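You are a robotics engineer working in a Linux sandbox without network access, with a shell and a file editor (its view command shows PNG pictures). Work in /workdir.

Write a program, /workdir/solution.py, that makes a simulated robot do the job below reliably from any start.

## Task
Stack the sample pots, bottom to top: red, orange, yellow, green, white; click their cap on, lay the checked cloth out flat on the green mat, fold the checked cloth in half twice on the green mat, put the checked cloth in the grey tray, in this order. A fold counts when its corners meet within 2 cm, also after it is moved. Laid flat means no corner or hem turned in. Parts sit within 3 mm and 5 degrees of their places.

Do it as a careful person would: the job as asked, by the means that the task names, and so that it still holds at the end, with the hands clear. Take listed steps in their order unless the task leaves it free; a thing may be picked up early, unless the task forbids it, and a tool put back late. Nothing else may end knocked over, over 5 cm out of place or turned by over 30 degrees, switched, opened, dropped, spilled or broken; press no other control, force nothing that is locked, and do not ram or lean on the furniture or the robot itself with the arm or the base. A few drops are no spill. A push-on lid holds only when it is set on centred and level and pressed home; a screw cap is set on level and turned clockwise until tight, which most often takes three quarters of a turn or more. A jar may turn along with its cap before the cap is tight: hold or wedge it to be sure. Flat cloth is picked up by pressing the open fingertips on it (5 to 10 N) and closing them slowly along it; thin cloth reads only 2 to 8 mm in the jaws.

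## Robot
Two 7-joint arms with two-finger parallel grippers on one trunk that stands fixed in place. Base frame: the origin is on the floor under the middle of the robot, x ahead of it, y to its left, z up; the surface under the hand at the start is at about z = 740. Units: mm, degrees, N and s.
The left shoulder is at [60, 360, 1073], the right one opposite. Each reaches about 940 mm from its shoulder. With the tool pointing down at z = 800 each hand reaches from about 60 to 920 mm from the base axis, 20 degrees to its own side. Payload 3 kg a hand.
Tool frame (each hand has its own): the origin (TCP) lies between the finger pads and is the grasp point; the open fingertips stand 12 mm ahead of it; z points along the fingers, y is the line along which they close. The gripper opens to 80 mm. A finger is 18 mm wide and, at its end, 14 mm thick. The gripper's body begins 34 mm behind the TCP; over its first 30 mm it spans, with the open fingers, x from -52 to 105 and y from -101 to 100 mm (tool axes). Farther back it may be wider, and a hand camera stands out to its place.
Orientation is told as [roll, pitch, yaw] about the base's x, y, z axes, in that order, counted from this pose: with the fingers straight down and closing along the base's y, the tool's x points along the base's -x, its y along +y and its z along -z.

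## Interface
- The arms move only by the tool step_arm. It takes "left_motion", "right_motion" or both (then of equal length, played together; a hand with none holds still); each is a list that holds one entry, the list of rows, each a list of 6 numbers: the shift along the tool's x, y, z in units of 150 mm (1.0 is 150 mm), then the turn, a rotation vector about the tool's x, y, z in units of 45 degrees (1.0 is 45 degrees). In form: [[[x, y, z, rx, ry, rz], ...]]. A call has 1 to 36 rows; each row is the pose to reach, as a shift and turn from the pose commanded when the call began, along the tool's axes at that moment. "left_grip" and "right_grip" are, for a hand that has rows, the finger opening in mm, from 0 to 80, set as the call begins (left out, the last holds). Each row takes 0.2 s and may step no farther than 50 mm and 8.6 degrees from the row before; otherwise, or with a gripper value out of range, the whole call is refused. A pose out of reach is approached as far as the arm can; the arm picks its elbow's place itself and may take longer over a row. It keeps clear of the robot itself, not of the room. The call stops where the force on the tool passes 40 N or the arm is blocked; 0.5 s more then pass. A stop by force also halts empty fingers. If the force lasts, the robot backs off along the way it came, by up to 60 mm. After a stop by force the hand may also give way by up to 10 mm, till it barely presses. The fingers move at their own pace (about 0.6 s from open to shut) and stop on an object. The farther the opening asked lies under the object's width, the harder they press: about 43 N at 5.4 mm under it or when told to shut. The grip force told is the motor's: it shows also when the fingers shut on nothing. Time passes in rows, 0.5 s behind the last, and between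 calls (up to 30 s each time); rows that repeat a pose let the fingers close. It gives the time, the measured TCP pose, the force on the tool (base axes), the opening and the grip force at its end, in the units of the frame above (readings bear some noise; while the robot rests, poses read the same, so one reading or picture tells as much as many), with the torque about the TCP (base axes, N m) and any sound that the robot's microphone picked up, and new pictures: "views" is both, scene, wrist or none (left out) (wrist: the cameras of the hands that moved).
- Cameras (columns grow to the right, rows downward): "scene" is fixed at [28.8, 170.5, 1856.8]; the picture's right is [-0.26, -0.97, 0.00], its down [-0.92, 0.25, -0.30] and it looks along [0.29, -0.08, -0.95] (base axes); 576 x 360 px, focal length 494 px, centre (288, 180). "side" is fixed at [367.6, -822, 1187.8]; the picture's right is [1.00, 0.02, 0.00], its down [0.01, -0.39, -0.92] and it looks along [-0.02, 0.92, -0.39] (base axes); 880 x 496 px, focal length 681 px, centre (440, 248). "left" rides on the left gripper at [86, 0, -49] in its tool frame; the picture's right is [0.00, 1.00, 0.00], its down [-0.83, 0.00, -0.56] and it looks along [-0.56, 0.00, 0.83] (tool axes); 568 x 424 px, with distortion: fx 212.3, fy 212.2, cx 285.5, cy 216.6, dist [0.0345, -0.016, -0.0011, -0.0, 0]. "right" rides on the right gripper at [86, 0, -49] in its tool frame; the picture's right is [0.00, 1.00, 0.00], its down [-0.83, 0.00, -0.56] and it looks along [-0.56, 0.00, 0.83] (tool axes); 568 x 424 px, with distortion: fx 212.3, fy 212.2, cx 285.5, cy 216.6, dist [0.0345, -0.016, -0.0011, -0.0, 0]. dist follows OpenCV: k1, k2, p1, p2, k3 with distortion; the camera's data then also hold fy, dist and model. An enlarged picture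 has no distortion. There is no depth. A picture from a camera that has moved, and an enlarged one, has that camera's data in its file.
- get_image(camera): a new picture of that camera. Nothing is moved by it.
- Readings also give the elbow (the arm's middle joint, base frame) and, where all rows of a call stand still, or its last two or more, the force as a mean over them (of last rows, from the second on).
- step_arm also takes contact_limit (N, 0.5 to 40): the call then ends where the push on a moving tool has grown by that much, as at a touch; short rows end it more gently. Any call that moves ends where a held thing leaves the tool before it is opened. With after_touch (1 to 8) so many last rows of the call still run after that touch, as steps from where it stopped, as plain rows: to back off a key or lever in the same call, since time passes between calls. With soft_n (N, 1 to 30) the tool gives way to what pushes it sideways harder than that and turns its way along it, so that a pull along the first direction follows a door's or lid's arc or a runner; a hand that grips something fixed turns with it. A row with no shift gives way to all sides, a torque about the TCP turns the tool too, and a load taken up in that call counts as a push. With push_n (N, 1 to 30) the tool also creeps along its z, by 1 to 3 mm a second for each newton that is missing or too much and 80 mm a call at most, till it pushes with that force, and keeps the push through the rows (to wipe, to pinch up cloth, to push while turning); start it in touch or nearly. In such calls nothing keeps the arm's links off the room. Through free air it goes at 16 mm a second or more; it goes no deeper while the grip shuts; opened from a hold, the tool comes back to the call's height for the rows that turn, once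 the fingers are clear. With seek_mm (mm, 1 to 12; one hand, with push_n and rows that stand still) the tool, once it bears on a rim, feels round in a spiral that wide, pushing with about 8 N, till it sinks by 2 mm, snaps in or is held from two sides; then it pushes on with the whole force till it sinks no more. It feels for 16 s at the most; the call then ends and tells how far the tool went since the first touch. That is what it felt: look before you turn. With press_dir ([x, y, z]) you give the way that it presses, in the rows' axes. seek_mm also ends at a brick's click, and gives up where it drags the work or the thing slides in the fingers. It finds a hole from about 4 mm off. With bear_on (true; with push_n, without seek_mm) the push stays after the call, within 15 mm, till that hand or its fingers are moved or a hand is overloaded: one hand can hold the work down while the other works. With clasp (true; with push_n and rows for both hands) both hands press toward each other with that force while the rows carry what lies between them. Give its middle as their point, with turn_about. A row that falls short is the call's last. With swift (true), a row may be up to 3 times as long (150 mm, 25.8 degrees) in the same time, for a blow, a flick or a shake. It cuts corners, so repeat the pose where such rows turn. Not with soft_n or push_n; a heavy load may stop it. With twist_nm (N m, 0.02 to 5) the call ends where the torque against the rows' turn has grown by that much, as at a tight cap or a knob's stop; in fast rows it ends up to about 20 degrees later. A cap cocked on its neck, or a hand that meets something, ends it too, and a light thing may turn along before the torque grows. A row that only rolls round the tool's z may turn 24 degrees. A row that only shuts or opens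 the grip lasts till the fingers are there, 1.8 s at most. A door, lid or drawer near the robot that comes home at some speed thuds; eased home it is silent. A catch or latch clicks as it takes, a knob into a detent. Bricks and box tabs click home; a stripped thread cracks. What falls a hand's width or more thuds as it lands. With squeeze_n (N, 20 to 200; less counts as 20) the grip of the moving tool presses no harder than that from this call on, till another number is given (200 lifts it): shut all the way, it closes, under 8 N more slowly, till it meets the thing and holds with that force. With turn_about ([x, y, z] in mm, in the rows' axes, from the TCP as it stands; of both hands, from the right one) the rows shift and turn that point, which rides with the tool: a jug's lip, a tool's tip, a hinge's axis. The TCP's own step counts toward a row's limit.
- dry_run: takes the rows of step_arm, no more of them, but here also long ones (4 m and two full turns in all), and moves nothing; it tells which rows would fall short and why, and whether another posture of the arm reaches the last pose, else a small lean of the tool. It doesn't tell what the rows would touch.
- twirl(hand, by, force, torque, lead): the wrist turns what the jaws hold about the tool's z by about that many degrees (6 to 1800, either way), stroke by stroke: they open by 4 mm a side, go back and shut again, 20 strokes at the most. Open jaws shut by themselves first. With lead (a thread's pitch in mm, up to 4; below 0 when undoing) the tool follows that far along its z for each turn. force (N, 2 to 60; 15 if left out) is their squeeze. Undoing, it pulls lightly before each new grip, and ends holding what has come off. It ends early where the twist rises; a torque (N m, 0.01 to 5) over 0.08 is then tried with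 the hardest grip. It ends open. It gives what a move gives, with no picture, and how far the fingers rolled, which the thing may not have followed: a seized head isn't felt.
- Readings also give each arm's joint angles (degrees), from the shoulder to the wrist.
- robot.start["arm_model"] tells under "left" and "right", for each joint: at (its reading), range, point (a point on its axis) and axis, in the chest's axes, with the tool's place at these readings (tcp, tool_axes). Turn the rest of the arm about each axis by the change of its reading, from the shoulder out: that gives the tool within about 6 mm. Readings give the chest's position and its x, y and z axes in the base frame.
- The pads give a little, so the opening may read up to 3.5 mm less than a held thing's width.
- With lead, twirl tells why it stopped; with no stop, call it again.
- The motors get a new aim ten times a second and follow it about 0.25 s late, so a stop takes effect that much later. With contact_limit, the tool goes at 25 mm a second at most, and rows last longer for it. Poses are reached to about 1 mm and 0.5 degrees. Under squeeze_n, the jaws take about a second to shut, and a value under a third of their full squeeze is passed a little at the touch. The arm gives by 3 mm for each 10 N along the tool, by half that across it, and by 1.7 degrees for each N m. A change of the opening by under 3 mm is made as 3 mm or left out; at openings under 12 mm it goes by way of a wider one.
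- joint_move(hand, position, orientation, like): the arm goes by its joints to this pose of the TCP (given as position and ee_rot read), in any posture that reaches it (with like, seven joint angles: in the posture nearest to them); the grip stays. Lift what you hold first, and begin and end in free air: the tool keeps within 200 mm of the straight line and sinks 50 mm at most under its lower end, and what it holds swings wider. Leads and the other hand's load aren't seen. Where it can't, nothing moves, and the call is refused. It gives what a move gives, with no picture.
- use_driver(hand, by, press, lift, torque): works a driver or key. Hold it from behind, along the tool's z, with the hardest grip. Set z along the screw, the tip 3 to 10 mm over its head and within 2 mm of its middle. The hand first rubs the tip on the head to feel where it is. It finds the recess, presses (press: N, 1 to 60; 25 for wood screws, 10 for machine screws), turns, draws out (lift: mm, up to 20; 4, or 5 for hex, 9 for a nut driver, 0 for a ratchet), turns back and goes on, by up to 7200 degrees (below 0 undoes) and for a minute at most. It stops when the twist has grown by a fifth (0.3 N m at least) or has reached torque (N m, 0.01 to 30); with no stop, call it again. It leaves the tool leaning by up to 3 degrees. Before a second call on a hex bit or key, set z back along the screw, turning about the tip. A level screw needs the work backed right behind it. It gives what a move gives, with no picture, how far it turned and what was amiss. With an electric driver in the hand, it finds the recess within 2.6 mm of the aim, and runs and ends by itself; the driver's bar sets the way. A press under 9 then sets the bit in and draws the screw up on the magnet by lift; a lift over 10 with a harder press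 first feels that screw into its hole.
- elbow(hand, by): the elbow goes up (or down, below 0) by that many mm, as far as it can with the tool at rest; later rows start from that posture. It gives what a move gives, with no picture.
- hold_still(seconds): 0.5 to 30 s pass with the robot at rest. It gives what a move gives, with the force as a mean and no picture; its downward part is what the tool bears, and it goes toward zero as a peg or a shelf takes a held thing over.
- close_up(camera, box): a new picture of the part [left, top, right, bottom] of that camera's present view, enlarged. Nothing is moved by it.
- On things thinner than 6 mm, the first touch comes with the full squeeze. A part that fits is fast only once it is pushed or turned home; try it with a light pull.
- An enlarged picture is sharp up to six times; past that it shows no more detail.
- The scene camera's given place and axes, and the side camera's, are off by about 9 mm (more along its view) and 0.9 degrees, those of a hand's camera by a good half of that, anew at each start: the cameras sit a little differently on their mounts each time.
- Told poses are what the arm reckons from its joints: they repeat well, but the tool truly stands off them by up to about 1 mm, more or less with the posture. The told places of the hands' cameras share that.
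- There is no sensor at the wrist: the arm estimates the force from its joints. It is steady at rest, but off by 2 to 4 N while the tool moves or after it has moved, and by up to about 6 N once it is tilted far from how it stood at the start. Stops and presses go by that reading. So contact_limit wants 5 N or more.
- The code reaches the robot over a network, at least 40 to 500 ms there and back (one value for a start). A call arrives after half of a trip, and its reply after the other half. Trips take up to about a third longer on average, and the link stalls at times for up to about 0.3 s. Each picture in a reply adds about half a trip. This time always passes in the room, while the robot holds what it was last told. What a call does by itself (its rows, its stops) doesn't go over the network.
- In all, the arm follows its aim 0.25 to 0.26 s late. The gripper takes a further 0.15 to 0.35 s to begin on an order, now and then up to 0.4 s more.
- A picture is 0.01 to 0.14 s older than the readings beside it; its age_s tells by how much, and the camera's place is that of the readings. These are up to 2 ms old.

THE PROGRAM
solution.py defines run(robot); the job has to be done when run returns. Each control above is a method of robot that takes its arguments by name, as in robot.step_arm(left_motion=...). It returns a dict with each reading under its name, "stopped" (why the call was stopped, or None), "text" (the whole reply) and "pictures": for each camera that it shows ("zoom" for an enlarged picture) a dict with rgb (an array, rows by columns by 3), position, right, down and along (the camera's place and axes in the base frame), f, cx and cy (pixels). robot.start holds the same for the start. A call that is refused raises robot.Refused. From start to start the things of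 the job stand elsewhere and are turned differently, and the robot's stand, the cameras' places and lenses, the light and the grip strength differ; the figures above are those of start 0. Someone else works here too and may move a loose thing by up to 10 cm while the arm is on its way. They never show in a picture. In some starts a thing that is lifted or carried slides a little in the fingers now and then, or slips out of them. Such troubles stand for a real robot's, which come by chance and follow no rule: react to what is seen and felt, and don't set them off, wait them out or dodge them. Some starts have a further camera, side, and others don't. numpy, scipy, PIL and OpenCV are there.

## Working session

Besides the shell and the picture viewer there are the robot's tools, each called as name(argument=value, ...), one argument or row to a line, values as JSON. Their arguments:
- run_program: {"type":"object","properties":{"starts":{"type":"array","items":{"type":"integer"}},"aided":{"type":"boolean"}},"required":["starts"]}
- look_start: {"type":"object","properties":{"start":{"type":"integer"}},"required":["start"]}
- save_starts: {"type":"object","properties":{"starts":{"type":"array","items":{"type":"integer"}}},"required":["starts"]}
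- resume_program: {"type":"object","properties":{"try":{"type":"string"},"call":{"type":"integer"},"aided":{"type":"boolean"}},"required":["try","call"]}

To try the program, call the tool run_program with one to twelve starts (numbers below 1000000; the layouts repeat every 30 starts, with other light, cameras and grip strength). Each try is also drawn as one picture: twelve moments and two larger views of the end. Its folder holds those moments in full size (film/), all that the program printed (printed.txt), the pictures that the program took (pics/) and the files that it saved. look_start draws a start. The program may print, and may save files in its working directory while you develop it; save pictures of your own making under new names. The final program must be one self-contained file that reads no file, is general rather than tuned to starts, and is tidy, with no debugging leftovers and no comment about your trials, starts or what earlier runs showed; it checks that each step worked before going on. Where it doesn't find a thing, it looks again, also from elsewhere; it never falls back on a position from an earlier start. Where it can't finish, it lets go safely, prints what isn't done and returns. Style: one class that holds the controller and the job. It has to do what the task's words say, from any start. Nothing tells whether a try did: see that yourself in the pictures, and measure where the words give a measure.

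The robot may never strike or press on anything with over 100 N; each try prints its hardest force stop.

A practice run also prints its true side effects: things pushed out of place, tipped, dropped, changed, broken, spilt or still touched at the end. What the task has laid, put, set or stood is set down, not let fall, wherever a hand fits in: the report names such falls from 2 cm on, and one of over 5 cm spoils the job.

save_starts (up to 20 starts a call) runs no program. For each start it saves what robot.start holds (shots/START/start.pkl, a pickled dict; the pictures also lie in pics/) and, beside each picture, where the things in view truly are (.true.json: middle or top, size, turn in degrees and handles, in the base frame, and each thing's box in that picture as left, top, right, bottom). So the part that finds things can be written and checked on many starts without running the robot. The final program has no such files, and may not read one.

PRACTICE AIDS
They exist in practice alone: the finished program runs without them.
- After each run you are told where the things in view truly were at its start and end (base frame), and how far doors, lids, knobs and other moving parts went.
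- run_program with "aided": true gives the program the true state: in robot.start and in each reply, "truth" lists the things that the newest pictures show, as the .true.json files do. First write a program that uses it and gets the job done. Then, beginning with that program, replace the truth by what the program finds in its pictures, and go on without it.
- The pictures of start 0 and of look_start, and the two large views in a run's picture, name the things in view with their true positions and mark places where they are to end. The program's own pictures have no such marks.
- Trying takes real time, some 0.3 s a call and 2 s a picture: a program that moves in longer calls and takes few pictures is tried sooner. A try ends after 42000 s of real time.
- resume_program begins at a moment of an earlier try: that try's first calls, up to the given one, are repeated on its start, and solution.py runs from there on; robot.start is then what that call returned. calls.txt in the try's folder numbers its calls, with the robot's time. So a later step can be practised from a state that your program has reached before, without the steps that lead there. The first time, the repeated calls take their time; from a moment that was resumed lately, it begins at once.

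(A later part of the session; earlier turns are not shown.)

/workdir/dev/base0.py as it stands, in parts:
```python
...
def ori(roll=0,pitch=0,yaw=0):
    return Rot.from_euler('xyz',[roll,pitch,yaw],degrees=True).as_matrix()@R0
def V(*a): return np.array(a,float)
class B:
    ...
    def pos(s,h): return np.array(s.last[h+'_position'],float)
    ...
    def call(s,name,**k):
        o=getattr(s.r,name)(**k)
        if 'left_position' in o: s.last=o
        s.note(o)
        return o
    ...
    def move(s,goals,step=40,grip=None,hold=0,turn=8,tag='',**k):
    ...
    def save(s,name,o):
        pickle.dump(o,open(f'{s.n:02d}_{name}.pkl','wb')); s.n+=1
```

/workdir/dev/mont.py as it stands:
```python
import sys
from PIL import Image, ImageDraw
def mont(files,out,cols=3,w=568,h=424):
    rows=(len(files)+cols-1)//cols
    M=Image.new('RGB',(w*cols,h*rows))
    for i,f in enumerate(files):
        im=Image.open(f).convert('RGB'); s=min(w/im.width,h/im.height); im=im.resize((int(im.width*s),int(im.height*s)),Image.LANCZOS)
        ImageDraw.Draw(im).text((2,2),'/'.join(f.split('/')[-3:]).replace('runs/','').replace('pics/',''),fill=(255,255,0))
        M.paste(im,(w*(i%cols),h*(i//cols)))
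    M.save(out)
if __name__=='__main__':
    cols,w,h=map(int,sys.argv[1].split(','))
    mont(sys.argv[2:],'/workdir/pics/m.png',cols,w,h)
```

View /workdir/pics/m.png

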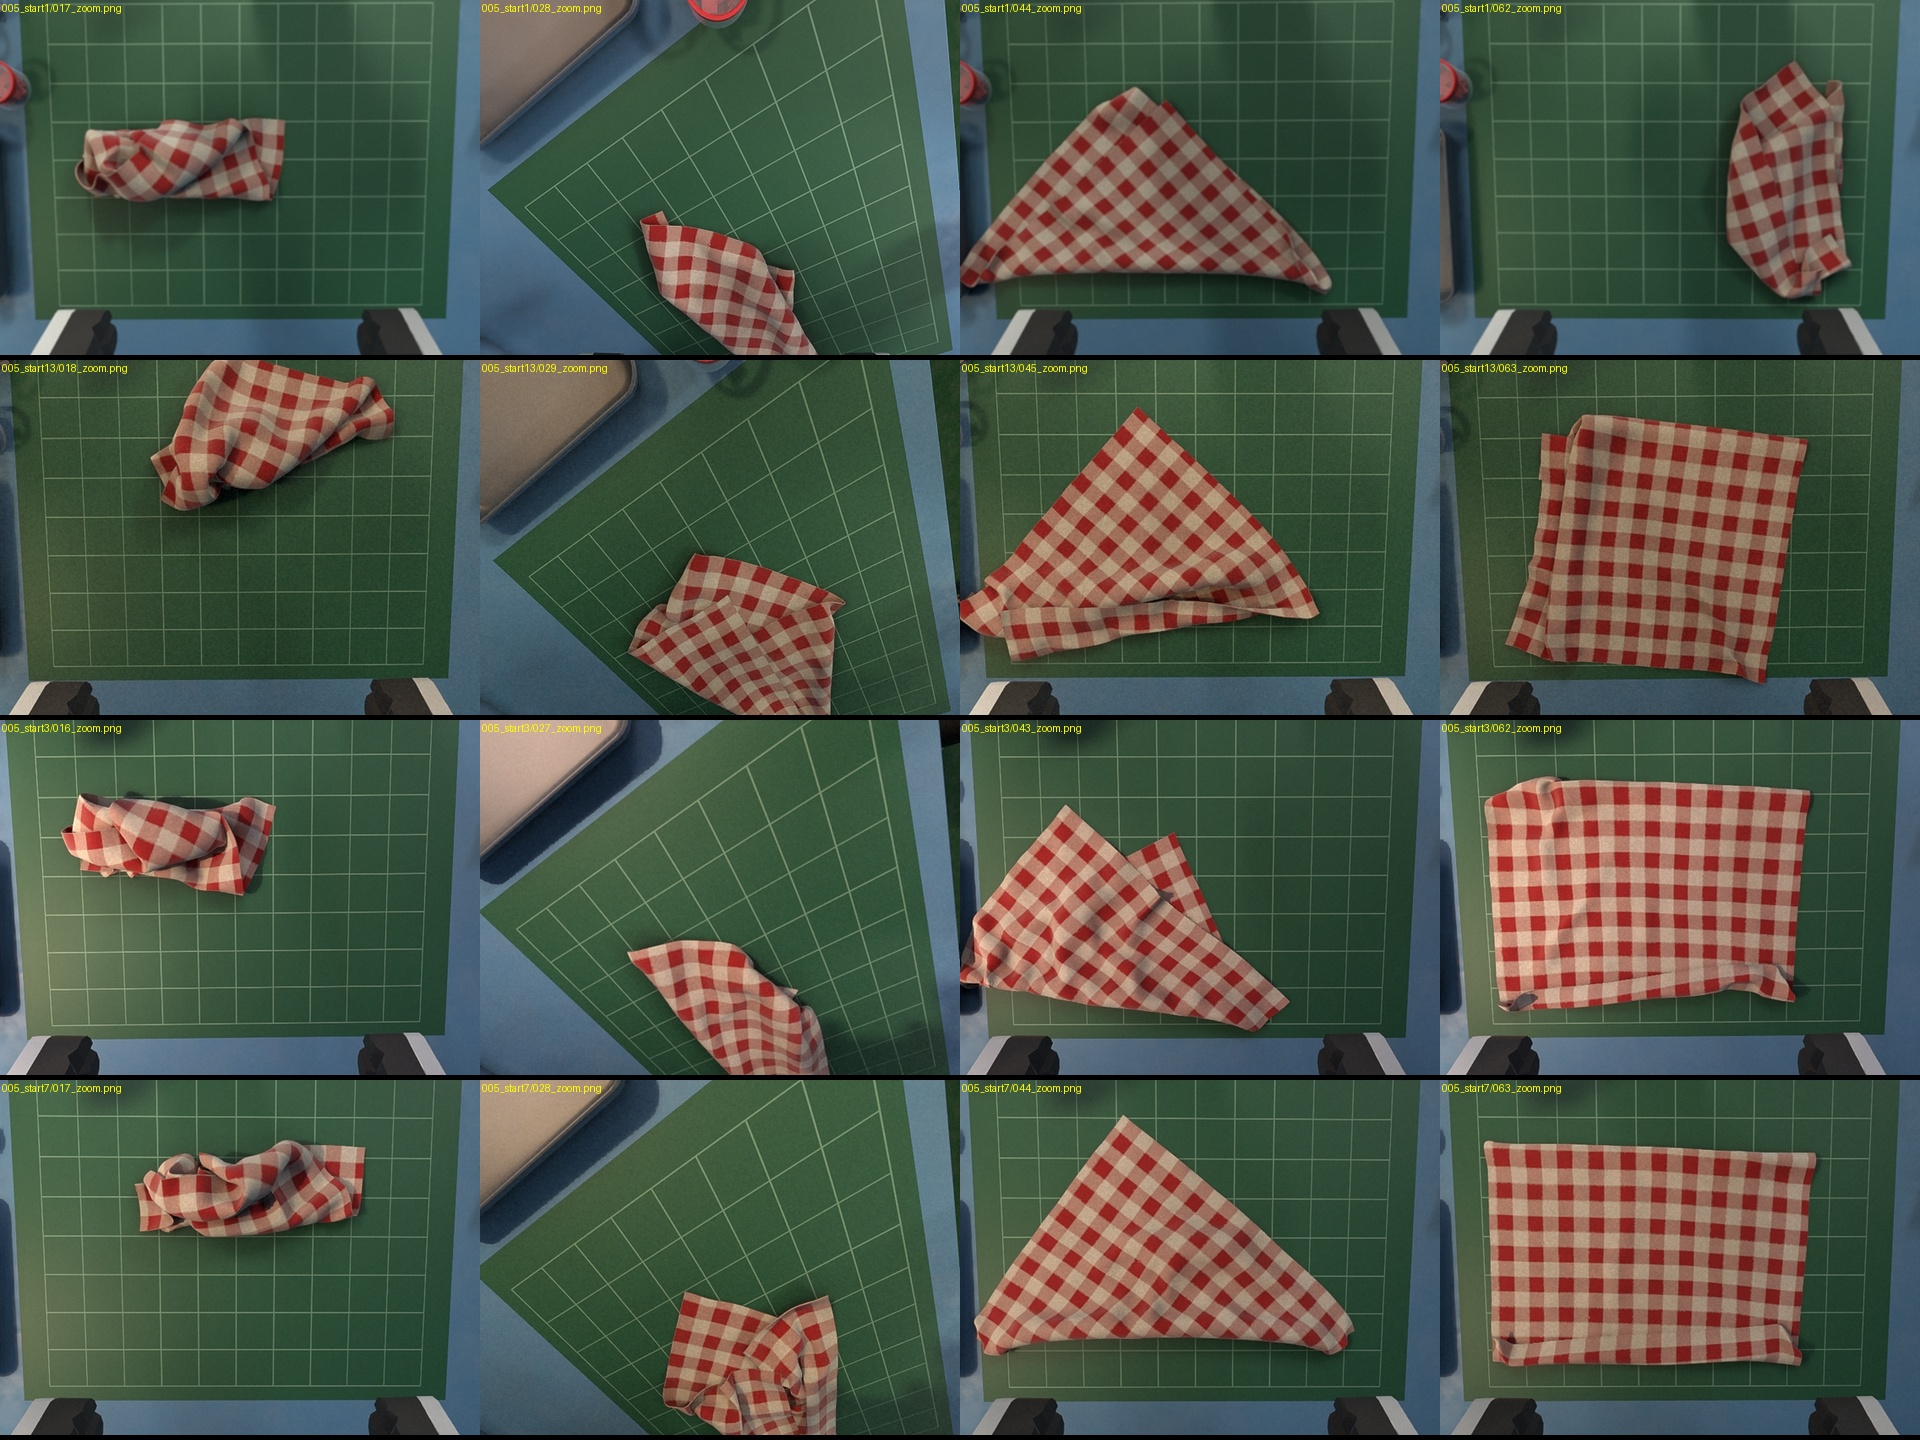

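```bash
cd /workdir; sed -e 's/e\[[^]]*\]//g; s/the force on the tool changed by as much.*/TOUCH/; s/stops so far[^N]*N//' runs/005_start13/printed.txt | sed -n '12,48p' | cut -c1-210; grep -n "o[0-9]\.[0-9] " runs/005_start7/printed.txt | head -3 | cut -c1-200
```

```text
   cloth  [[395, 262, 741], [483, 210, 741], [353, 311, 741], [399, 489, 743]] 0.24 816.0 [102. 165. 184. 227.]
 40.9 l [400.5, 469.3, 764.1]  [0.1, 0.2, -0.2] F[1.2, -1.4, -1.6] o36.1 g0.1
 42.9 l [401.2, 469.4, 754.8]  [0.0, 0.3, -0.2] F[0.4, -1.2, 0.8] o36.0 g0.1 stopped in row 5 (left hand): TOUCH
 44.4 l [401.2, 468.8, 754.7]  [-0.2, 0.3, -0.3] F[1.8, -1.0, 3.7] o35.9 g0.2
 46.9 l [400.9, 468.8, 755.2]  [-0.1, -0.1, 0.1] F[1.4, -2.9, 3.9] o1.3 g26.1
 51.9 l [499.7, 95.7, 1288.0]  [-0.1, -0.1, 0.2] F[0.8, -1.8, -3.6] o1.3 g25.9
   cloth hung [[471, 24, 883], [513, 148, 741], [490, 67, 941], [505, 96, 1283]] 0.13 1283.0 [193. 217. 344. 408.]
 57.9 l [500.2, 585.2, 799.6]  [-0.2, -0.1, 0.1] F[1.5, -0.1, -2.9] o1.3 g25.9
   cloth laid [[501, 188, 743], [501, 167, 741], [531, 259, 744], [505, 585, 795]] 0.47 795.0 [ 21.  97. 331. 400.]
 60.3 r [479.6, 135.2, 999.9]  [-0.2, 0.1, 60.4] F[0.0, -1.1, 0.1] o80.0 g0.1
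 65.0 r [500.1, 188.8, 763.5]  [-0.1, -0.1, -0.2] F[-0.4, -0.5, 0.3] o36.4 g0.0
 67.0 r [500.6, 189.4, 755.8]  [0.0, -0.2, -0.2] F[-0.3, 0.0, 1.8] o36.4 g0.1 stopped in row 6 (right hand): TOUCH
 68.5 r [500.6, 189.2, 755.4]  [0.1, -0.3, -0.1] F[-0.3, 0.6, 5.8] o36.4 g0.0
 71.6 r [500.9, 190.3, 755.0]  [0.1, 0.0, 0.0] F[-1.0, 0.7, 6.8] o2.4 g22.2
   cloth  [[502, 191, 756], [502, 185, 740], [528, 257, 742], [505, 584, 795]] 0.45 795.0 [ 17.  77. 332. 395.]
 75.0 l [419.6, 444.3, 1039.7]  [-0.1, -0.1, 0.2] F[1.1, -3.3, -1.6] o1.3 g26.2 r [419.5, 63.6, 1036.3]  [-0.1, 0.2, -0.1] F[-0.3, 0.9, -0.4] o2.2 g21.6
   cloth diag [[421, 64, 1037], [430, 14, 947], [336, 217, 783], [425, 444, 1035]] 0.31 1037.0 [103. 277. 351. 380.]
 77.2 l [419.8, 455.3, 1040.1]  [-0.3, -0.1, -0.1] F[1.6, -5.8, -3.5] o1.3 g26.6 r [419.0, 53.7, 1037.4]  [0.1, 0.1, 0.0] F[1.5, 3.5, -0.2] o2.2 g22.2 stopped in row 6 (right hand): TOUCH
   cloth taut [[420, 54, 1039], [432, 10, 946], [397, 221, 786], [425, 455, 1035]] 0.27 1039.0 [104. 267. 343. 401.]
 81.8 l [620.9, 448.2, 775.3]  [-0.2, 0.0, 0.0] F[1.6, -0.1, -0.8] o1.3 g25.8 r [620.7, 61.0, 774.7]  [0.0, 0.2, 0.0] F[-0.2, -0.5, 0.7] o2.2 g21.5
   cloth tri [[621, 62, 775], [596, 8, 751], [364, 222, 741], [626, 448, 771]] 0.54 779.0 [ 64. 316. 347. 386.]
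 83.3 l [620.7, 448.3, 775.6]  [-0.2, -0.1, 0.0] F[1.0, 0.4, -1.3] o40.4 g0.0 r [620.8, 60.8, 774.4]  [-0.1, 0.2, -0.1] F[0.1, -0.3, 0.5] o40.4 g0.0
 86.6 r [449.5, -155.5, 1050.4]  [0.1, -0.1, 0.0] F[1.2, 1.0, -0.6] o40.4 g0.1
 89.6 l [590.6, 296.4, 1080.4]  [0.2, 29.6, 0.5] F[1.4, -1.4, -1.2] o80.0 g0.0
   cloth  [[620, 54, 772], [600, -1, 741], [364, 222, 741], [625, 450, 765]] 0.54 778.0 [ 66. 325. 347. 396.]
 94.8 l [385.6, 217.0, 763.8]  [0.0, 0.0, 0.3] F[0.4, -2.8, -0.6] o36.1 g0.1 r [596.9, 20.7, 763.9]  [0.0, 0.0, -0.1] F[-0.6, -0.4, 1.1] o36.3 g0.0
 96.8 l [386.3, 218.2, 753.8]  [0.0, 0.0, 0.3] F[0.7, -2.2, 0.4] o36.1 g0.0 stopped in row 5 (left hand): TOUCH
 98.7 r [597.4, 21.4, 757.0]  [0.1, 0.0, -0.1] F[0.8, 0.5, 3.4] o36.3 g0.1 stopped in row 5 (right hand): TOUCH
 100.5 l [386.7, 217.9, 753.7]  [0.1, -0.3, 0.4] F[-1.2, -1.6, 2.1] o36.1 g0.0 r [597.2, 21.4, 757.0]  [0.3, -0.2, -0.1] F[-0.6, -0.3, 2.1] o36.3 g0.1  stopped in row 3 (left hand): the force on the tool passed
 103.3 l [387.0, 217.7, 754.0]  [0.2, -0.2, 0.4] F[0.5, 0.0, 0.3] o2.5 g23.3 r [598.4, 22.5, 757.1]  [0.7, -0.3, 0.0] F[-0.9, -0.2, 3.8] o6.5 g1.1  stopped in row 1 (left hand): the force on the tool passed its
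 107.6 l [396.2, 384.1, 1120.3]  [0.2, -0.2, 0.4] F[-0.4, -1.8, -2.2] o2.5 g23.2 r [399.9, 125.5, 1119.7]  [0.6, -0.3, 0.0] F[1.1, 1.0, 0.3] o1.9 g20.8 
   cloth edge [[453, 80, 767], [375, 111, 1078], [373, 384, 1111], [472, 442, 796]] 0.15 1117.0 [322. 275. 335. 364.]
 109.4 l [397.2, 389.0, 1119.8]  [0.1, -0.2, 0.2] F[0.5, -6.5, -2.0] o2.5 g22.5 r [400.3, 119.9, 1119.6]  [0.8, -0.4, -0.1] F[0.9, 3.8, 0.9] o2.2 g21.4  stopped in row 4 (left hand): TOUCH
   cloth taut [[451, 76, 763], [377, 95, 1069], [374, 389, 1110], [447, 443, 792]] 0.11 1117.0 [315. 297. 331. 368.]
 116.0 l [651.0, 387.6, 770.9]  [0.1, -0.1, 0.2] F[0.1, -3.1, -0.8] o2.5 g23.2 r [649.1, 124.9, 771.7]  [0.9, -0.3, -0.1] F[-0.1, 3.5, 0.8] o2.1 g21.1 
   cloth flat [[450, 117, 741], [661, 62, 748], [628, 388, 761], [432, 458, 741]] 0.65 774.0 [218. 328. 209. 341.]
 117.9 l [651.9, 388.9, 771.6]  [0.2, -0.3, 0.6] F[1.2, -2.6, -1.9] o39.6 g0.0 r [649.2, 123.7, 769.6]  [0.8, -0.3, -0.1] F[0.1, 1.0, 1.6] o40.0 g0.0 
16: 48.4 l [393.0, 540.0, 754.1] e[-0.3  0.1  0.3] [0.0, 0.1, -0.1] F[0.0, -0.4, 8.4] o1.5 g39.9
17: 53.5 l [499.5, 194.9, 1288.2] e[-0.5 -0.1 -1.8] [0.1, 0.2, -0.2] F[1.8, 1.3, 1.9] o1.5 g40.1
19: 59.4 l [500.4, 684.7, 801.0] e[ 0.4 -0.3  1. ] [0.0, 0.0, -0.1] F[-0.2, 0.0, 0.1] o1.5 g39.6
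```

```bash
cd /workdir; cat > dev/t1.py <<'E'
import pickle,numpy as np
from PIL import Image
M=Image.new('RGB',(8*240,5*150))
i=0
for s in range(20):
    d=pickle.load(open(f'shots/{s}/start.pkl','rb'))
    for c in('right','left'):
        M.paste(Image.fromarray(d['pictures'][c]['rgb'][:330,20:548]).resize((240,150),Image.LANCZOS),(240*(i%8),150*(i//8))); i+=1
M.save('pics/m.png')
E
python3 dev/t1.py
```

```text
(no output)
```

View /workdir/pics/m.png

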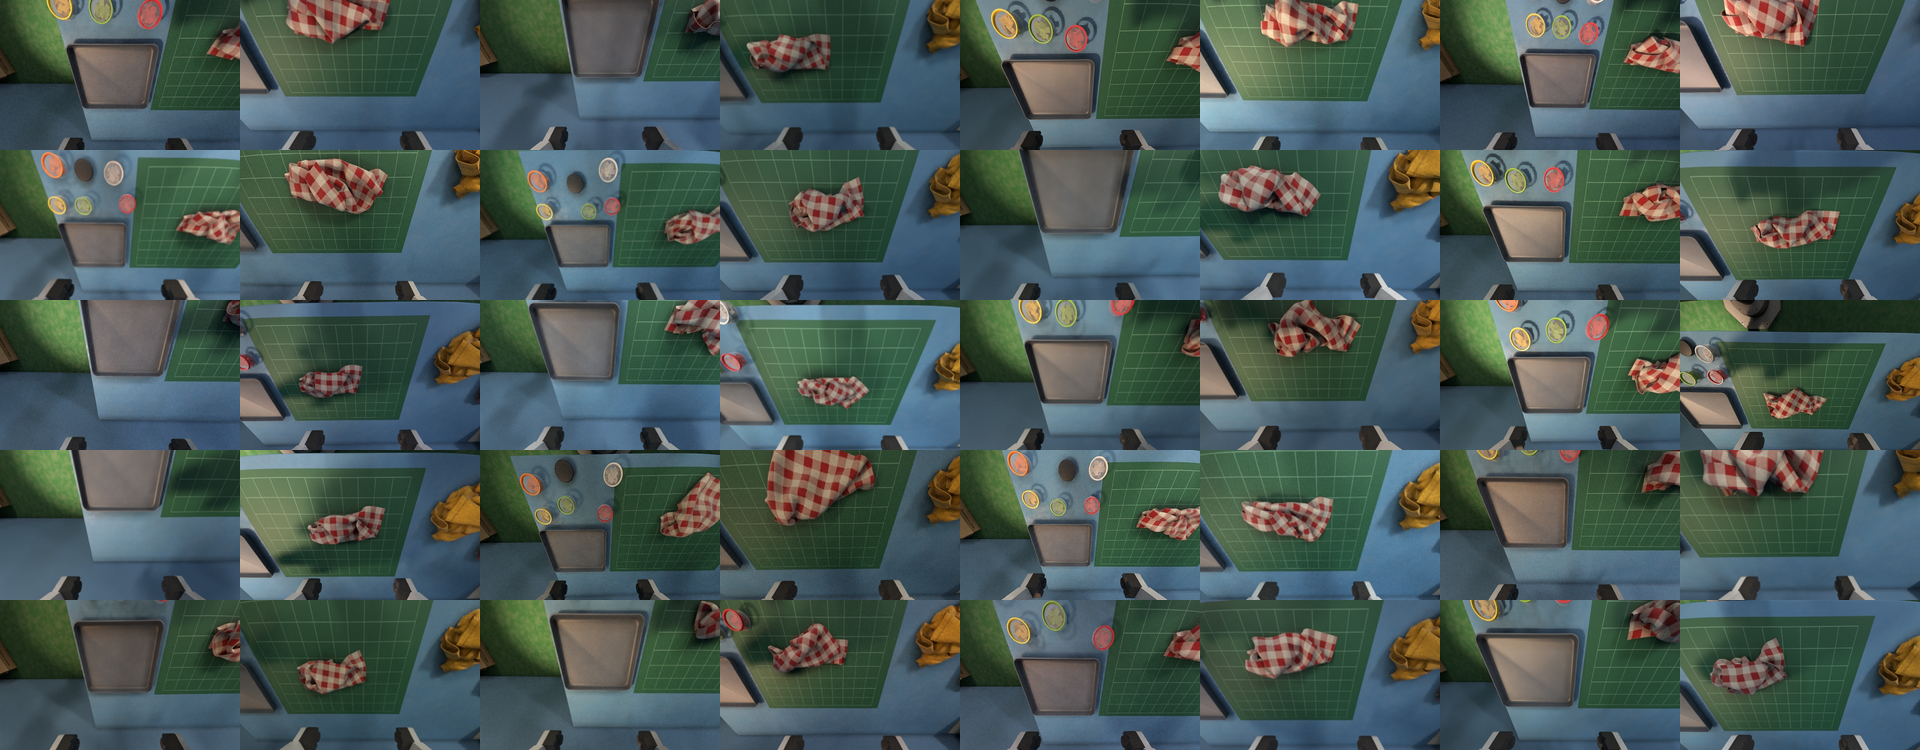

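```bash
cd /workdir; cat > dev/v0.py <<'E'
import cv2
import numpy as np
from scipy import ndimage, optimize
from scipy.spatial.transform import Rotation

FINGER_LINE = 0.24

def axes_of(picture):
    return np.array([picture["right"], picture["down"], picture["along"]], float).T

def lens_of(picture):
    matrix = np.array([[picture["f"], 0, picture["cx"] - 0.5],
                       [0, picture.get("fy", picture["f"]), picture["cy"] - 0.5],
                       [0, 0, 1.0]])
    return matrix, np.asarray(picture.get("dist", np.zeros(5)), float)

def remounted(picture, mount):
    axes = axes_of(picture)
    right, down, along = (axes @ Rotation.from_rotvec(mount[3:], degrees=True).as_matrix()).T
    return dict(picture, position=picture["position"] + axes @ mount[:3], right=right, down=down, along=along)

def project(picture, points):
    local = (np.asarray(points, float) - picture["position"]) @ axes_of(picture)
    depth = np.maximum(local[..., 2], 1.0)
    x, y = local[..., 0] / depth, local[..., 1] / depth
    matrix, (k1, k2, p1, p2, k3) = lens_of(picture)
    r2 = np.minimum(x * x + y * y, 3.0)
    radial = 1 + r2 * (k1 + r2 * (k2 + r2 * k3))
    u = matrix[0, 0] * (x * radial + 2 * p1 * x * y + p2 * (r2 + 2 * x * x)) + matrix[0, 2]
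    v = matrix[1, 1] * (y * radial + 2 * p2 * x * y + p1 * (r2 + 2 * y * y)) + matrix[1, 2]
    rows, cols = picture["rgb"].shape[:2]
    seen = (local[..., 2] > 1) & (u >= 0) & (u <= cols - 1) & (v >= 0) & (v <= rows - 1) & (y < FINGER_LINE)
    return np.stack([u, v], -1), seen

def local_rays(picture, pixels):
    flat = cv2.undistortPoints(np.asarray(pixels, float).reshape(-1, 1, 2), *lens_of(picture))[:, 0]
    return np.c_[flat, np.ones(len(flat))]

def on_plane(picture, rays, height):
    ways = rays @ axes_of(picture).T
    return (picture["position"] + ways * ((height - picture["position"][2]) / np.minimum(ways[:, 2:], -1e-3)))[:, :2]

def top_view(picture, low, high, height, cell=1.0):
    x, y = np.meshgrid(np.arange(low[0], high[0], cell), np.arange(low[1], high[1], cell), indexing="ij")
    pixels, seen = project(picture, np.stack([x, y, np.full_like(x, height)], -1))
    return cv2.remap(picture["rgb"], pixels.astype(np.float32), None, cv2.INTER_LINEAR), seen

def tints(rgb, blur=1.0):
    light = np.log(cv2.GaussianBlur(rgb.astype(np.float32), (0, 0), blur) + 6)
    return light[..., 0] - light[..., 1], light[..., 2] - light[..., 1]

def disc(radius):
    return cv2.getStructuringElement(cv2.MORPH_ELLIPSE, (2 * radius + 1,) * 2)

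def mat_coloured(rgb):
    red, blue = tints(rgb, 2.0)
    return (red < -0.08) & (blue < -0.03)

def grid_points(picture):
    """Pixels on the thin pale lines of the mat."""
    grey = np.log(picture["rgb"].astype(np.float32).sum(2) + 20)
    d = {o: ndimage.gaussian_filter(grey, 1.3, order=o) for o in ((0, 1), (1, 0), (0, 2), (2, 0), (1, 1))}
    angle = 0.5 * np.arctan2(-2 * d[1, 1], d[2, 0] - d[0, 2])
    nx, ny = np.cos(angle), np.sin(angle)
    curve = d[0, 2] * nx * nx + 2 * d[1, 1] * nx * ny + d[2, 0] * ny * ny
    shift = -(d[0, 1] * nx + d[1, 0] * ny) / np.minimum(curve, -1e-6)
    inside = cv2.erode(mat_coloured(picture["rgb"]).astype(np.uint8), disc(4)) > 0
    v, u = np.nonzero(inside & (curve < -0.022) & (np.abs(shift) < 0.55))
    normals = np.c_[nx[v, u], ny[v, u]]
    return np.c_[u, v] + normals * shift[v, u][:, None], normals
E
cat > dev/t2.py <<'E'
import sys,glob,pickle,time; sys.path.insert(0,'dev')
from v0 import *
def calib(pics,z0,centre):
    data=[]
    for h,p in pics:
        px,n=grid_points(p)
        r=local_rays(p,px); a=on_plane(p,r,z0); t=on_plane(p,local_rays(p,px+n[:,::-1]*[1,-1]),z0)-a
        t/=np.linalg.norm(t,axis=1)[:,None]
        ok=(np.abs(a-centre)<[205,270]).all(1)&(np.abs(t).min(1)<0.2)&(np.linalg.norm(a-p['position'][:2],axis=1)<1.3*(p['position'][2]-z0))
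        i=np.nonzero(ok)[0]; i=i[::max(1,len(i)//500)]
        data.append((h,p,r[i],np.abs(t[i]).argmin(1)))
    def res(x):
        out=[]
        for h,p,r,f in data:
            a=on_plane(remounted(p,x[6*h:6*h+6]),r,z0+x[16])-centre
            c,s=np.cos(np.radians(x[14])),np.sin(np.radians(x[14]))
            a=a@np.array([[c,-s],[s,c]])-x[12:14]
            P=50+x[15]
            out.append((a[np.arange(len(f)),f]+P/2)%P-P/2)
        return np.concatenate(out+[x[:12]*np.tile([.1,.1,.1,1,1,1],2)])
    x=np.zeros(17); F=np.concatenate([d[3] for d in data]); r=res(x)[:-12]
    for k in(0,1): x[12+k]=np.angle(np.exp(2j*np.pi*r[F==k]/50).sum())*50/2/np.pi
    for sc in(5,0.7): x=optimize.least_squares(res,x,loss='cauchy',f_scale=sc).x
    return x,np.median(np.abs(res(x))),[len(d[3]) for d in data]
np.set_printoptions(precision=2,suppress=True,linewidth=200)
for s,my in((1,295),(3,195),(7,395),(13,295)):
    pics=[]
    for f in sorted(glob.glob(f'runs/005_start{s}/*cal*.pkl')):
        o=pickle.load(open(f,'rb')); h=int('calR' in f); pics.append((h,o['pictures'][['left','right'][h]]))
    t=time.time(); print(s,*calib(pics,740,np.array([498,my])),time.time()-t)
    print('   ',*calib(pics[1:4]+pics[4:7],740,np.array([498,my])))
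E
python3 dev/t2.py
```

```text
1 [ 1.58  2.49 -4.06 -0.04  0.24 -0.06 -4.77  2.61 -3.49  0.07  0.08 -0.23 -0.72  0.02  0.29  0.04  0.88] 0.22318348427164025 [541, 544, 506, 592, 512, 516, 584, 558] 0.25759124755859375
    [ 1.73  2.25 -4.12 -0.07  0.21 -0.03 -4.89  2.7  -3.69  0.06  0.1  -0.19 -0.61  0.01  0.26  0.05  0.99] 0.21255002396485878 [544, 506, 592, 512, 516, 584]
3 [ 4.22  2.73  5.34 -0.59  0.14  0.47  3.28  0.    2.06  0.57  0.28 -0.45  0.98 -0.85 -0.22 -0.08  0.87] 0.1227207260245251 [520, 512, 576, 573, 543, 582, 528, 553] 0.2340846061706543
    [ 4.19  2.65  5.51 -0.59  0.15  0.48  3.24 -0.25  2.28  0.53  0.28 -0.44  0.94 -0.85 -0.23 -0.09  0.63] 0.111613682071102 [512, 576, 573, 543, 582, 528]
7 [ 0.63  3.45  7.47 -0.05  0.57  0.1   4.57 -1.06  6.05  0.09  0.36 -0.33 -0.21 -1.59  0.03 -0.27  1.64] 0.16128138957294524 [548, 588, 548, 537, 548, 518, 552, 530] 0.2469480037689209
    [ 0.44  3.24  7.58 -0.09  0.61  0.09  4.61 -0.94  5.96  0.1   0.34 -0.32 -0.17 -1.6   0.02 -0.29  1.76] 0.17248459698089036 [588, 548, 537, 548, 518, 552]
13 [  3.18   2.37   7.46  -0.43   0.13   0.5   -0.19  -2.86 -13.15   0.4   -0.06   0.67  -0.24  -0.73   0.04  -0.02   0.42] 0.2188501310715445 [613, 510, 508, 610, 528, 503, 570, 556] 0.253251314163208
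    [  3.12   2.04   7.63  -0.48   0.13   0.58  -0.28  -3.17 -12.94   0.34  -0.04   0.66  -0.23  -0.69  -0.    -0.02   0.32] 0.1729156322004215 [510, 508, 610, 528, 503, 570]
```

```bash
cd /workdir; cat > dev/cl0.py <<'E'
import builtins
def print(*a):
    with open('log.txt','a') as f: builtins.print(*a,file=f)
def tilted(yaw,lean_dir=None,lean=0):
    R=ori(0,0,yaw)
    if lean:
        d=np.r_[lean_dir[:2],0]/np.linalg.norm(lean_dir[:2])
        R=Rot.from_rotvec(np.cross([0,0,-1],d)*lean,degrees=True).as_matrix()@R
    return R
def unit(v): return v/np.linalg.norm(v)
def P(p,z): return V(p[0],p[1],z)
class C(B):
    my=395
    def cl(s,tag=''):
        t=s.truth['checked cloth']; c=np.array(t['own_corners']); print('   cloth',tag,c.astype(int).tolist(),t['lies_open'],t['top_z'],np.linalg.norm(c-np.roll(c,-1,0),axis=1).round()); return c
    def press(s,g,opening=36,depth=2.0):
        s.move({h:[(V(*s.cmd[h][0][:2],max(860,s.cmd[h][0][2])),None),(V(*p[:2],860),R),(V(*p[:2],766),R)] for h,(p,R) in g.items()},grip=opening)
        for h,(p,R) in g.items():
            s.move({h:(V(*p[:2],744),R)},contact_limit=6,step=3)
        s.move({h:(s.pos(h)-V(0,0,depth),None) for h in g},tag='press')
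    def pinch(s,g,opening=36,depth=2.0,**k):
        s.press(g,opening,depth)
        s.move({h:(None,None) for h in g},grip=0,tag='shut',**k)
    def shot(s,name,cam,box=None):
        o=s.call('close_up',camera=cam,box=box) if box else s.call('get_image',camera=cam)
        cv2.imwrite(f'{s.n:02d}_{name}.png',list(o['pictures'].values())[0]['rgb'][...,::-1]); s.n+=1
    def top(s,name):
        my=s.my
        s.move({h:[(V(*s.cmd[h][0][:2],max(860,s.cmd[h][0][2])),None),g] for h,g in(('left',([500,my,1130],ori(0,20,0))),('right',([450,my-400,1000],ori())))})
        p=s.call('close_up',camera='left',box=[115,20,455,275])['pictures']['zoom']
        im,seen=top_view(p,(250,my-310),(750,my+310),740)
        cv2.imwrite(f'{s.n:02d}_{name}.png',im[...,::-1]); s.n+=1
        return s.cl(name)
E
cat dev/v0.py dev/base0.py dev/cl0.py > solution.py; cat >> solution.py <<'E'
def run(robot):
    b=C(robot); T=b.truth; my=b.my
    b.press({'left':(V(520,510),ori()),'right':(V(520,210),ori())},opening=40,depth=1.5)
    b.move({h:(b.cmd[h][0]+V(60,0,0),None) for h in('left','right')},step=10,tag='drag')
    c=b.top('dragged')
    # corner pinches at the near corners
    for name,yaw,ins,op in (('diag',45,(7,7),36),('diag2',45,(12,12),36),('perp',90,(8,10),36)):
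        c=b.cl()
        pl=c[2][:2]+V(ins[0],-ins[1]); pr=c[1][:2]+V(ins[0],ins[1])
        b.pinch({'left':(pl,ori(0,0,yaw)),'right':(pr,ori(0,0,-yaw+(180 if yaw==90 else 0)))},opening=op); b.cl()
        b.shot(name+'L','left',[185,200,385,350])
        b.move({h:(b.cmd[h][0]+V(10,0,70),None) for h in('left','right')},step=15,tag='lift'); b.cl()
        b.shot(name+'Lup','left',[135,130,435,350]); b.shot(name+'Rup','right',[135,130,435,350])
        b.move({h:(P(b.cmd[h][0]-V(15,0,0),757),None) for h in('left','right')},step=15,tag='down'); b.cl()
        b.move({h:(None,None) for h in('left','right')},grip=44)
        b.top(name)
E
cat > dev/lg.sh <<'E'
sed -e 's/ e\[[^]]*\]//g; s/stopped in row [0-9]* (\([a-z]*\) hand): the force on the tool changed by as much.*/TOUCH \1/; s/stops so far[^N]*N//; s/\] \[[-0-9., ]*\] F/] F/g' "$@" | cut -c1-230
E
```

```text
(no output)
```

resume_program(
  try="005_start7",
  call=44,
  aided=true,
)

```text
start 7: the program ran to its end; ended at 231 s after 46 calls; force stops 0; side effects: none; picture: runs/006_start7/film.png
truly, at the start (base frame, mm): red sample pot middle [394.0, 50.0, 760.0], turned 6.0 degrees; orange sample pot middle [303.0, -157.0, 760.0], turned -87.0 degrees; yellow sample pot middle [383.0, -128.0, 760.0], turned -92.0 degrees; green sample pot middle [397.0, -49.0, 760.0], turned 36.0 degrees; white sample pot middle [307.0, 37.0, 760.0], turned -125.0 degrees; black pot cap middle [302.0, -61.0, 748.0], turned 5.0 degrees; checked cloth middle [445.0, 388.0, 763.0], its own corners [[411.0, 348.0, 741.0], [492.0, 271.0, 744.0], [400.0, 348.0, 741.0], [386.0, 559.0, 743.0]], 19% lying open; grey tray top [573.0, -45.0, 744.0], turned -90.0 degrees; grey tray middle [573.0,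 -45.0, 755.0], turned -90.0 degrees
truly, at the end (base frame, mm): red sample pot middle [394.0, 50.0, 760.0], turned 6.0 degrees; orange sample pot middle [303.0, -157.0, 760.0], turned -87.0 degrees; yellow sample pot middle [383.0, -128.0, 760.0], turned -92.0 degrees; green sample pot middle [397.0, -49.0, 760.0], turned 36.0 degrees; white sample pot middle [307.0, 37.0, 760.0], turned -125.0 degrees; black pot cap middle [302.0, -61.0, 748.0], turned 5.0 degrees; checked cloth middle [542.0, 360.0, 744.0], its own corners [[624.0, 159.0, 754.0], [391.0, 198.0, 741.0], [498.0, 553.0, 741.0], [637.0, 554.0, 743.0]], 72% lying open; green mat top [498.0, 395.0, 740.0], turned -90.0 degrees; grey tray top [573.0, -45.0, 744.0], turned -90.0 degrees; grey tray middle [573.0, -45.0, 755.0], turned -90.0 degrees
```

```bash
cd /workdir; d=$(ls -d runs/* | tail -1); echo $d; sh dev/lg.sh $d/log.txt | grep -v '^ [0-9]'; python3 /workdir/dev/mont.py 4,440,340 $(ls $d/[0-9]*.png)
```

```text
runs/006_start7
press 148.5 l [520.5, 510.7, 754.1] F[0.2, 0.1, 3.5] o40.0 g0.1 r [519.7, 209.8, 753.7] F[-0.1, -1.9, 1.6] o40.5 g0.0
drag 150.7 l [580.7, 510.5, 753.8] F[0.1, -0.2, 3.6] o40.0 g0.1 r [578.8, 209.1, 753.6] F[-0.8, 0.0, 2.8] o40.5 g0.0
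   cloth dragged [[681, 162, 761], [441, 185, 741], [466, 572, 741], [692, 551, 743]] 0.78 764.0 [242. 388. 227. 390.]
   cloth  [[681, 162, 761], [441, 185, 741], [466, 572, 741], [692, 551, 743]] 0.78 764.0 [242. 388. 227. 390.]
press 164.9 l [472.7, 564.6, 753.8] F[-0.1, -0.2, 4.7] o35.9 g0.1 r [448.1, 191.0, 755.0] F[0.1, -2.0, 2.7] o36.4 g0.0
shut 167.0 l [473.1, 563.3, 754.0] F[0.6, -2.4, 5.8] o2.0 g31.1 r [447.7, 192.2, 755.1] F[1.6, 1.3, 3.4] o2.0 g24.7
   cloth  [[670, 159, 755], [445, 195, 740], [470, 564, 740], [682, 553, 743]] 0.76 764.0 [228. 370. 212. 394.]
lift 169.5 l [483.0, 563.9, 821.9] F[0.9, -3.1, 0.2] o2.0 g31.4 r [457.3, 191.5, 822.8] F[0.9, 1.6, -2.4] o1.9 g24.4
   cloth  [[661, 159, 755], [448, 189, 785], [475, 549, 797], [667, 551, 743]] 0.7 821.0 [217. 361. 199. 392.]
down 172.6 l [467.9, 563.6, 757.9] F[1.9, -2.5, 0.1] o2.0 g31.1 r [443.0, 191.0, 757.8] F[-0.3, 2.2, 0.0] o1.9 g24.2
   cloth  [[661, 160, 755], [439, 195, 741], [462, 543, 741], [667, 554, 743]] 0.75 763.0 [225. 349. 205. 394.]
   cloth diag [[661, 159, 755], [432, 192, 741], [467, 551, 741], [669, 552, 743]] 0.76 763.0 [232. 361. 202. 393.]
   cloth  [[661, 159, 755], [432, 192, 741], [467, 551, 741], [669, 552, 743]] 0.76 763.0 [232. 361. 202. 393.]
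press 188.3 l [479.6, 540.0, 754.0] F[-0.1, 0.6, 5.3] o36.4 g0.1 r [444.4, 203.8, 754.9] F[0.3, 0.2, 3.7] o35.9 g0.2
shut 194.2 l [479.7, 539.2, 754.0] F[0.0, -2.4, 6.3] o2.2 g25.9 r [443.9, 204.7, 755.2] F[-0.3, 2.2, 1.5] o4.1 g4.4
   cloth  [[650, 160, 755], [440, 202, 741], [456, 524, 741], [661, 554, 743]] 0.73 768.0 [215. 322. 207. 394.]
lift 196.7 l [488.9, 539.0, 821.7] F[0.2, -2.3, 0.2] o2.2 g26.7 r [454.2, 203.8, 822.6] F[0.1, 0.9, -1.9] o2.4 g39.7
   cloth  [[636, 163, 754], [444, 195, 790], [506, 545, 772], [647, 556, 743]] 0.64 827.0 [198. 356. 144. 393.]
down 199.8 l [474.0, 539.5, 757.5] F[-0.1, -2.2, 1.9] o2.2 g27.2 r [439.9, 204.6, 759.4] F[1.5, 2.1, 1.9] o2.4 g40.2
   cloth  [[638, 162, 754], [432, 199, 741], [482, 554, 741], [649, 556, 743]] 0.7 768.0 [210. 359. 167. 394.]
   cloth diag2 [[641, 160, 754], [420, 193, 741], [467, 561, 742], [650, 554, 743]] 0.73 766.0 [224. 371. 183. 394.]
   cloth  [[641, 160, 754], [420, 193, 741], [467, 561, 742], [650, 554, 743]] 0.73 766.0 [224. 371. 183. 394.]
press 217.0 l [474.7, 551.6, 754.8] F[2.5, 0.6, 5.1] o35.9 g0.2 r [428.2, 203.0, 754.6] F[0.4, -0.3, 2.4] o35.5 g0.1
shut 218.7 l [475.1, 551.8, 754.9] F[1.3, -0.2, 7.9] o2.4 g40.2 r [427.6, 203.3, 755.1] F[0.3, -0.8, 4.0] o2.6 g39.8
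   cloth  [[632, 157, 754], [413, 195, 741], [475, 563, 741], [649, 553, 743]] 0.72 767.0 [223. 373. 174. 397.]
lift 221.1 l [484.4, 551.3, 823.6] F[0.2, -0.3, 0.0] o2.4 g40.4 r [438.0, 202.1, 822.6] F[1.2, -1.0, -0.8] o2.6 g40.0
   cloth  [[624, 159, 754], [420, 190, 812], [491, 557, 757], [638, 554, 743]] 0.65 830.0 [214. 378. 148. 395.]
down 224.3 l [469.7, 551.4, 756.8] F[0.7, -0.8, 1.0] o2.4 g39.7 r [423.0, 202.4, 757.4] F[0.6, -0.4, 0.1] o2.6 g40.0
   cloth  [[624, 159, 754], [406, 192, 744], [500, 552, 741], [637, 554, 743]] 0.7 769.0 [221. 372. 137. 395.]
   cloth perp [[624, 159, 754], [391, 198, 741], [498, 553, 741], [637, 554, 743]] 0.72 767.0 [237. 371. 139. 395.]
```

View /workdir/pics/m.png

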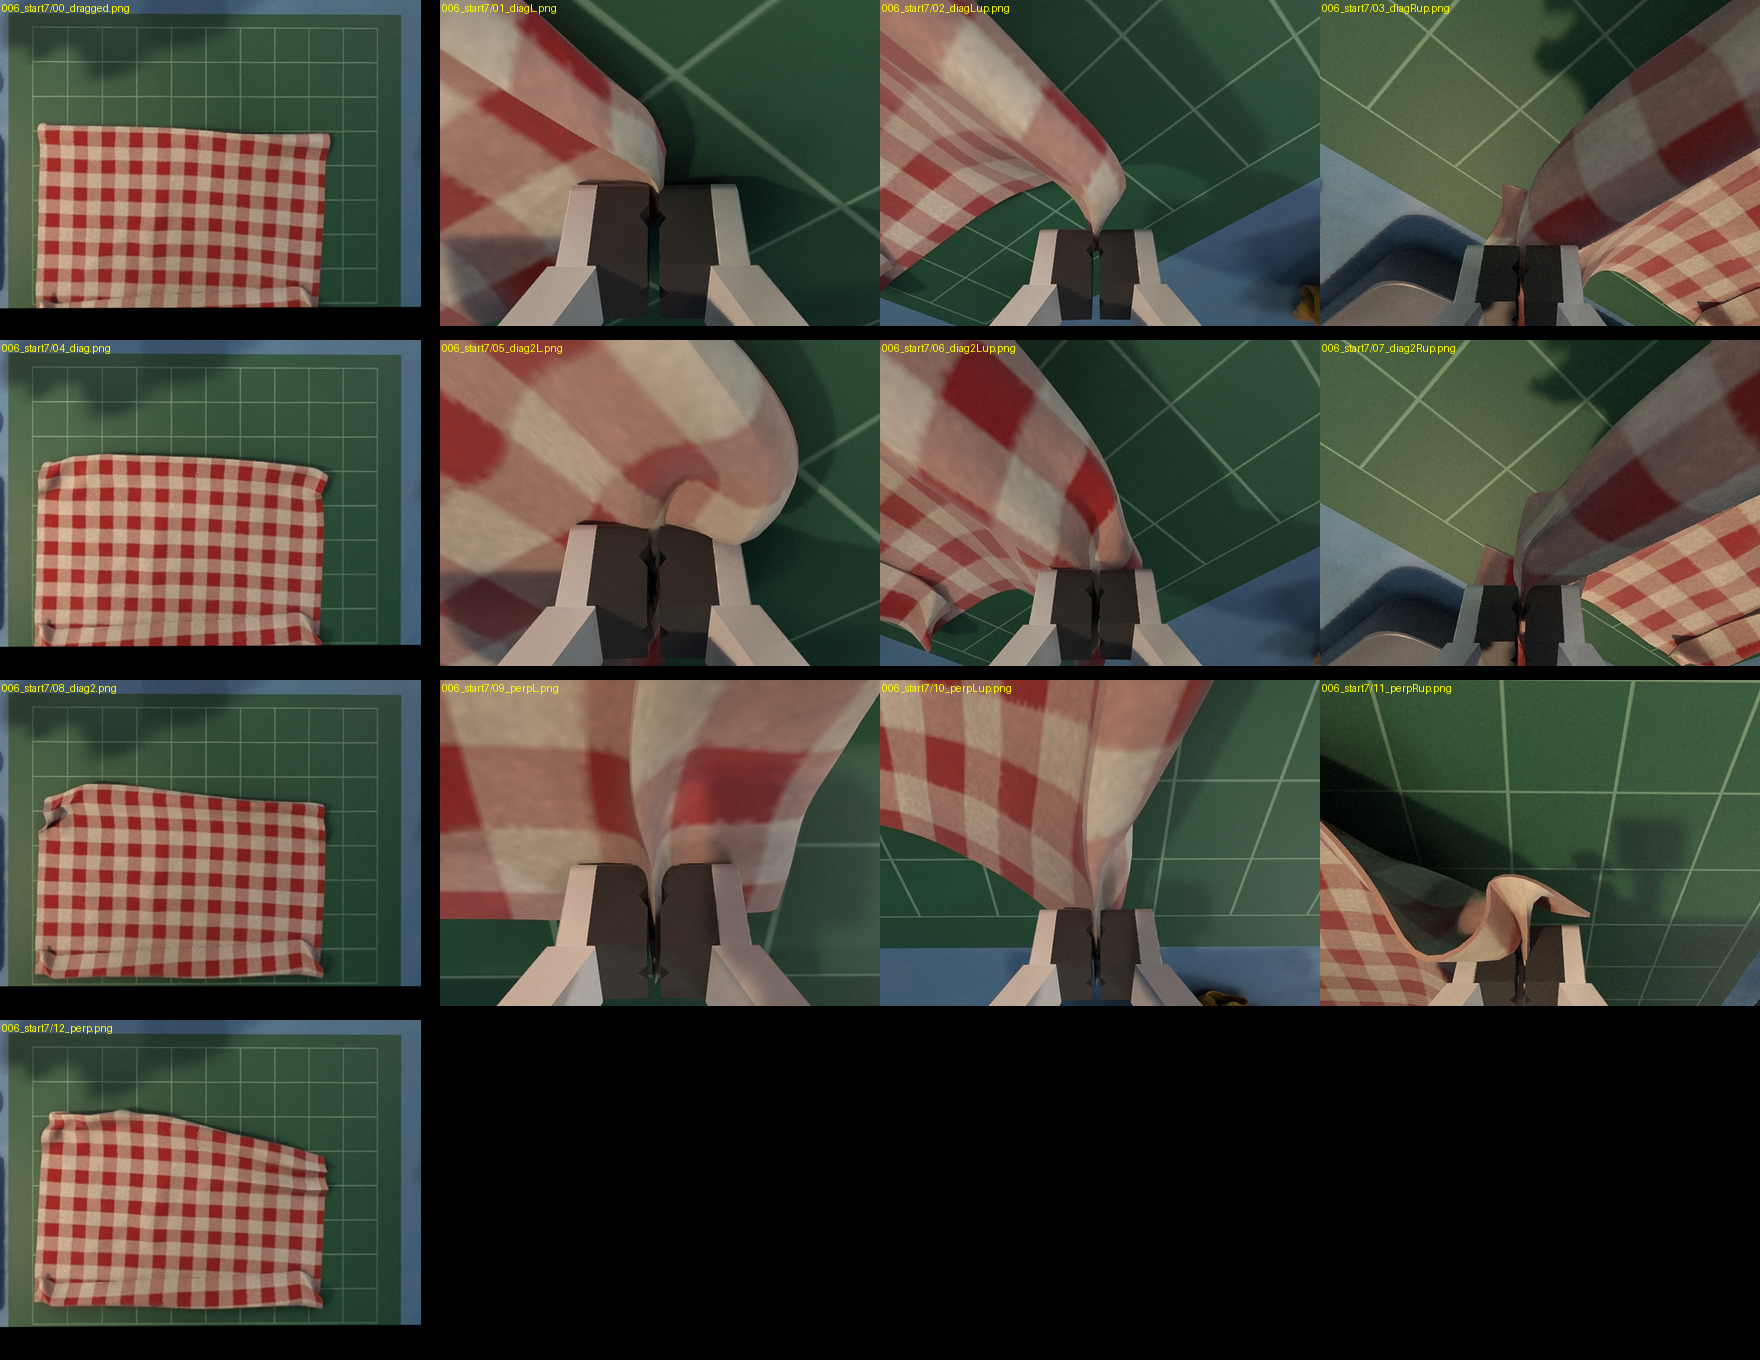

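```bash
cd /workdir; cat dev/v0.py dev/base0.py dev/cl0.py > solution.py; cat >> solution.py <<'E'
H=('left','right'); SG={'left':1,'right':-1}
def run(robot):
    b=C(robot); T=b.truth; my=b.my; y0=my-65
    for name,ins,op,edge,tilt in (('v0',7,36,1,30),('v1',4,36,1,30),('v2',4,36,0,0),('v3',1,26,1,30)):
        c=b.cl(); i=np.argsort(c[:,0])[:2]; i=i[np.argsort(-c[i,1])]
        b.pinch({h:(c[k][:2]+V(ins,-ins*SG[h]),ori(0,0,-135*SG[h])) for h,k in zip(H,i)},opening=op,squeeze_n=200); b.cl()
        b.shot(name+'L','left',[185,200,385,350])
        hang={h:tilted(-90*SG[h],V(-1,-SG[h]),30) for h in H}
        w=175
        b.move({h:[(V(480,y0+SG[h]*w,950),ori(0,0,-100*SG[h])),(V(400,y0+SG[h]*w,1120),hang[h])] for h in H},step=35,tag='lift')
        b.move({h:(V(400,y0+SG[h]*225,1120),None) for h in H},step=3,contact_limit=6,tag='taut'); b.cl()
        w=(b.pos('left')[1]-b.pos('right')[1])/2-3
        b.shot(name+'Lup','left')
        end={h:tilted(-45*SG[h],V(-1,-SG[h]),tilt) for h in H}
        if edge: path=[(190,1120),(190,1000),(400,900),(560,800)]
        else: path=[(230,1120),(230,1095),(330,1060),(420,980),(560,800)]
        b.move({h:[(V(x,y0+SG[h]*w,z),hang[h]) for x,z in path[:2]] for h in H},step=30,hold=3,tag='start'); b.cl()
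        b.shot(name+'side','side')
        b.move({h:[(V(x,y0+SG[h]*w,z),hang[h]) for x,z in path[2:]]+[(V(630,y0+SG[h]*(w-(0 if tilt else 4)),766 if tilt else 757),end[h])] for h in H},step=25,tag='laid'); b.cl()
        b.move({h:(None,None) for h in H},grip=14 if tilt else 40); b.cl()
        b.move({h:(b.cmd[h][0]+V(20,20*SG[h],15),None) for h in H},step=8)
        b.top(name)
E
```

```text
(no output)
```

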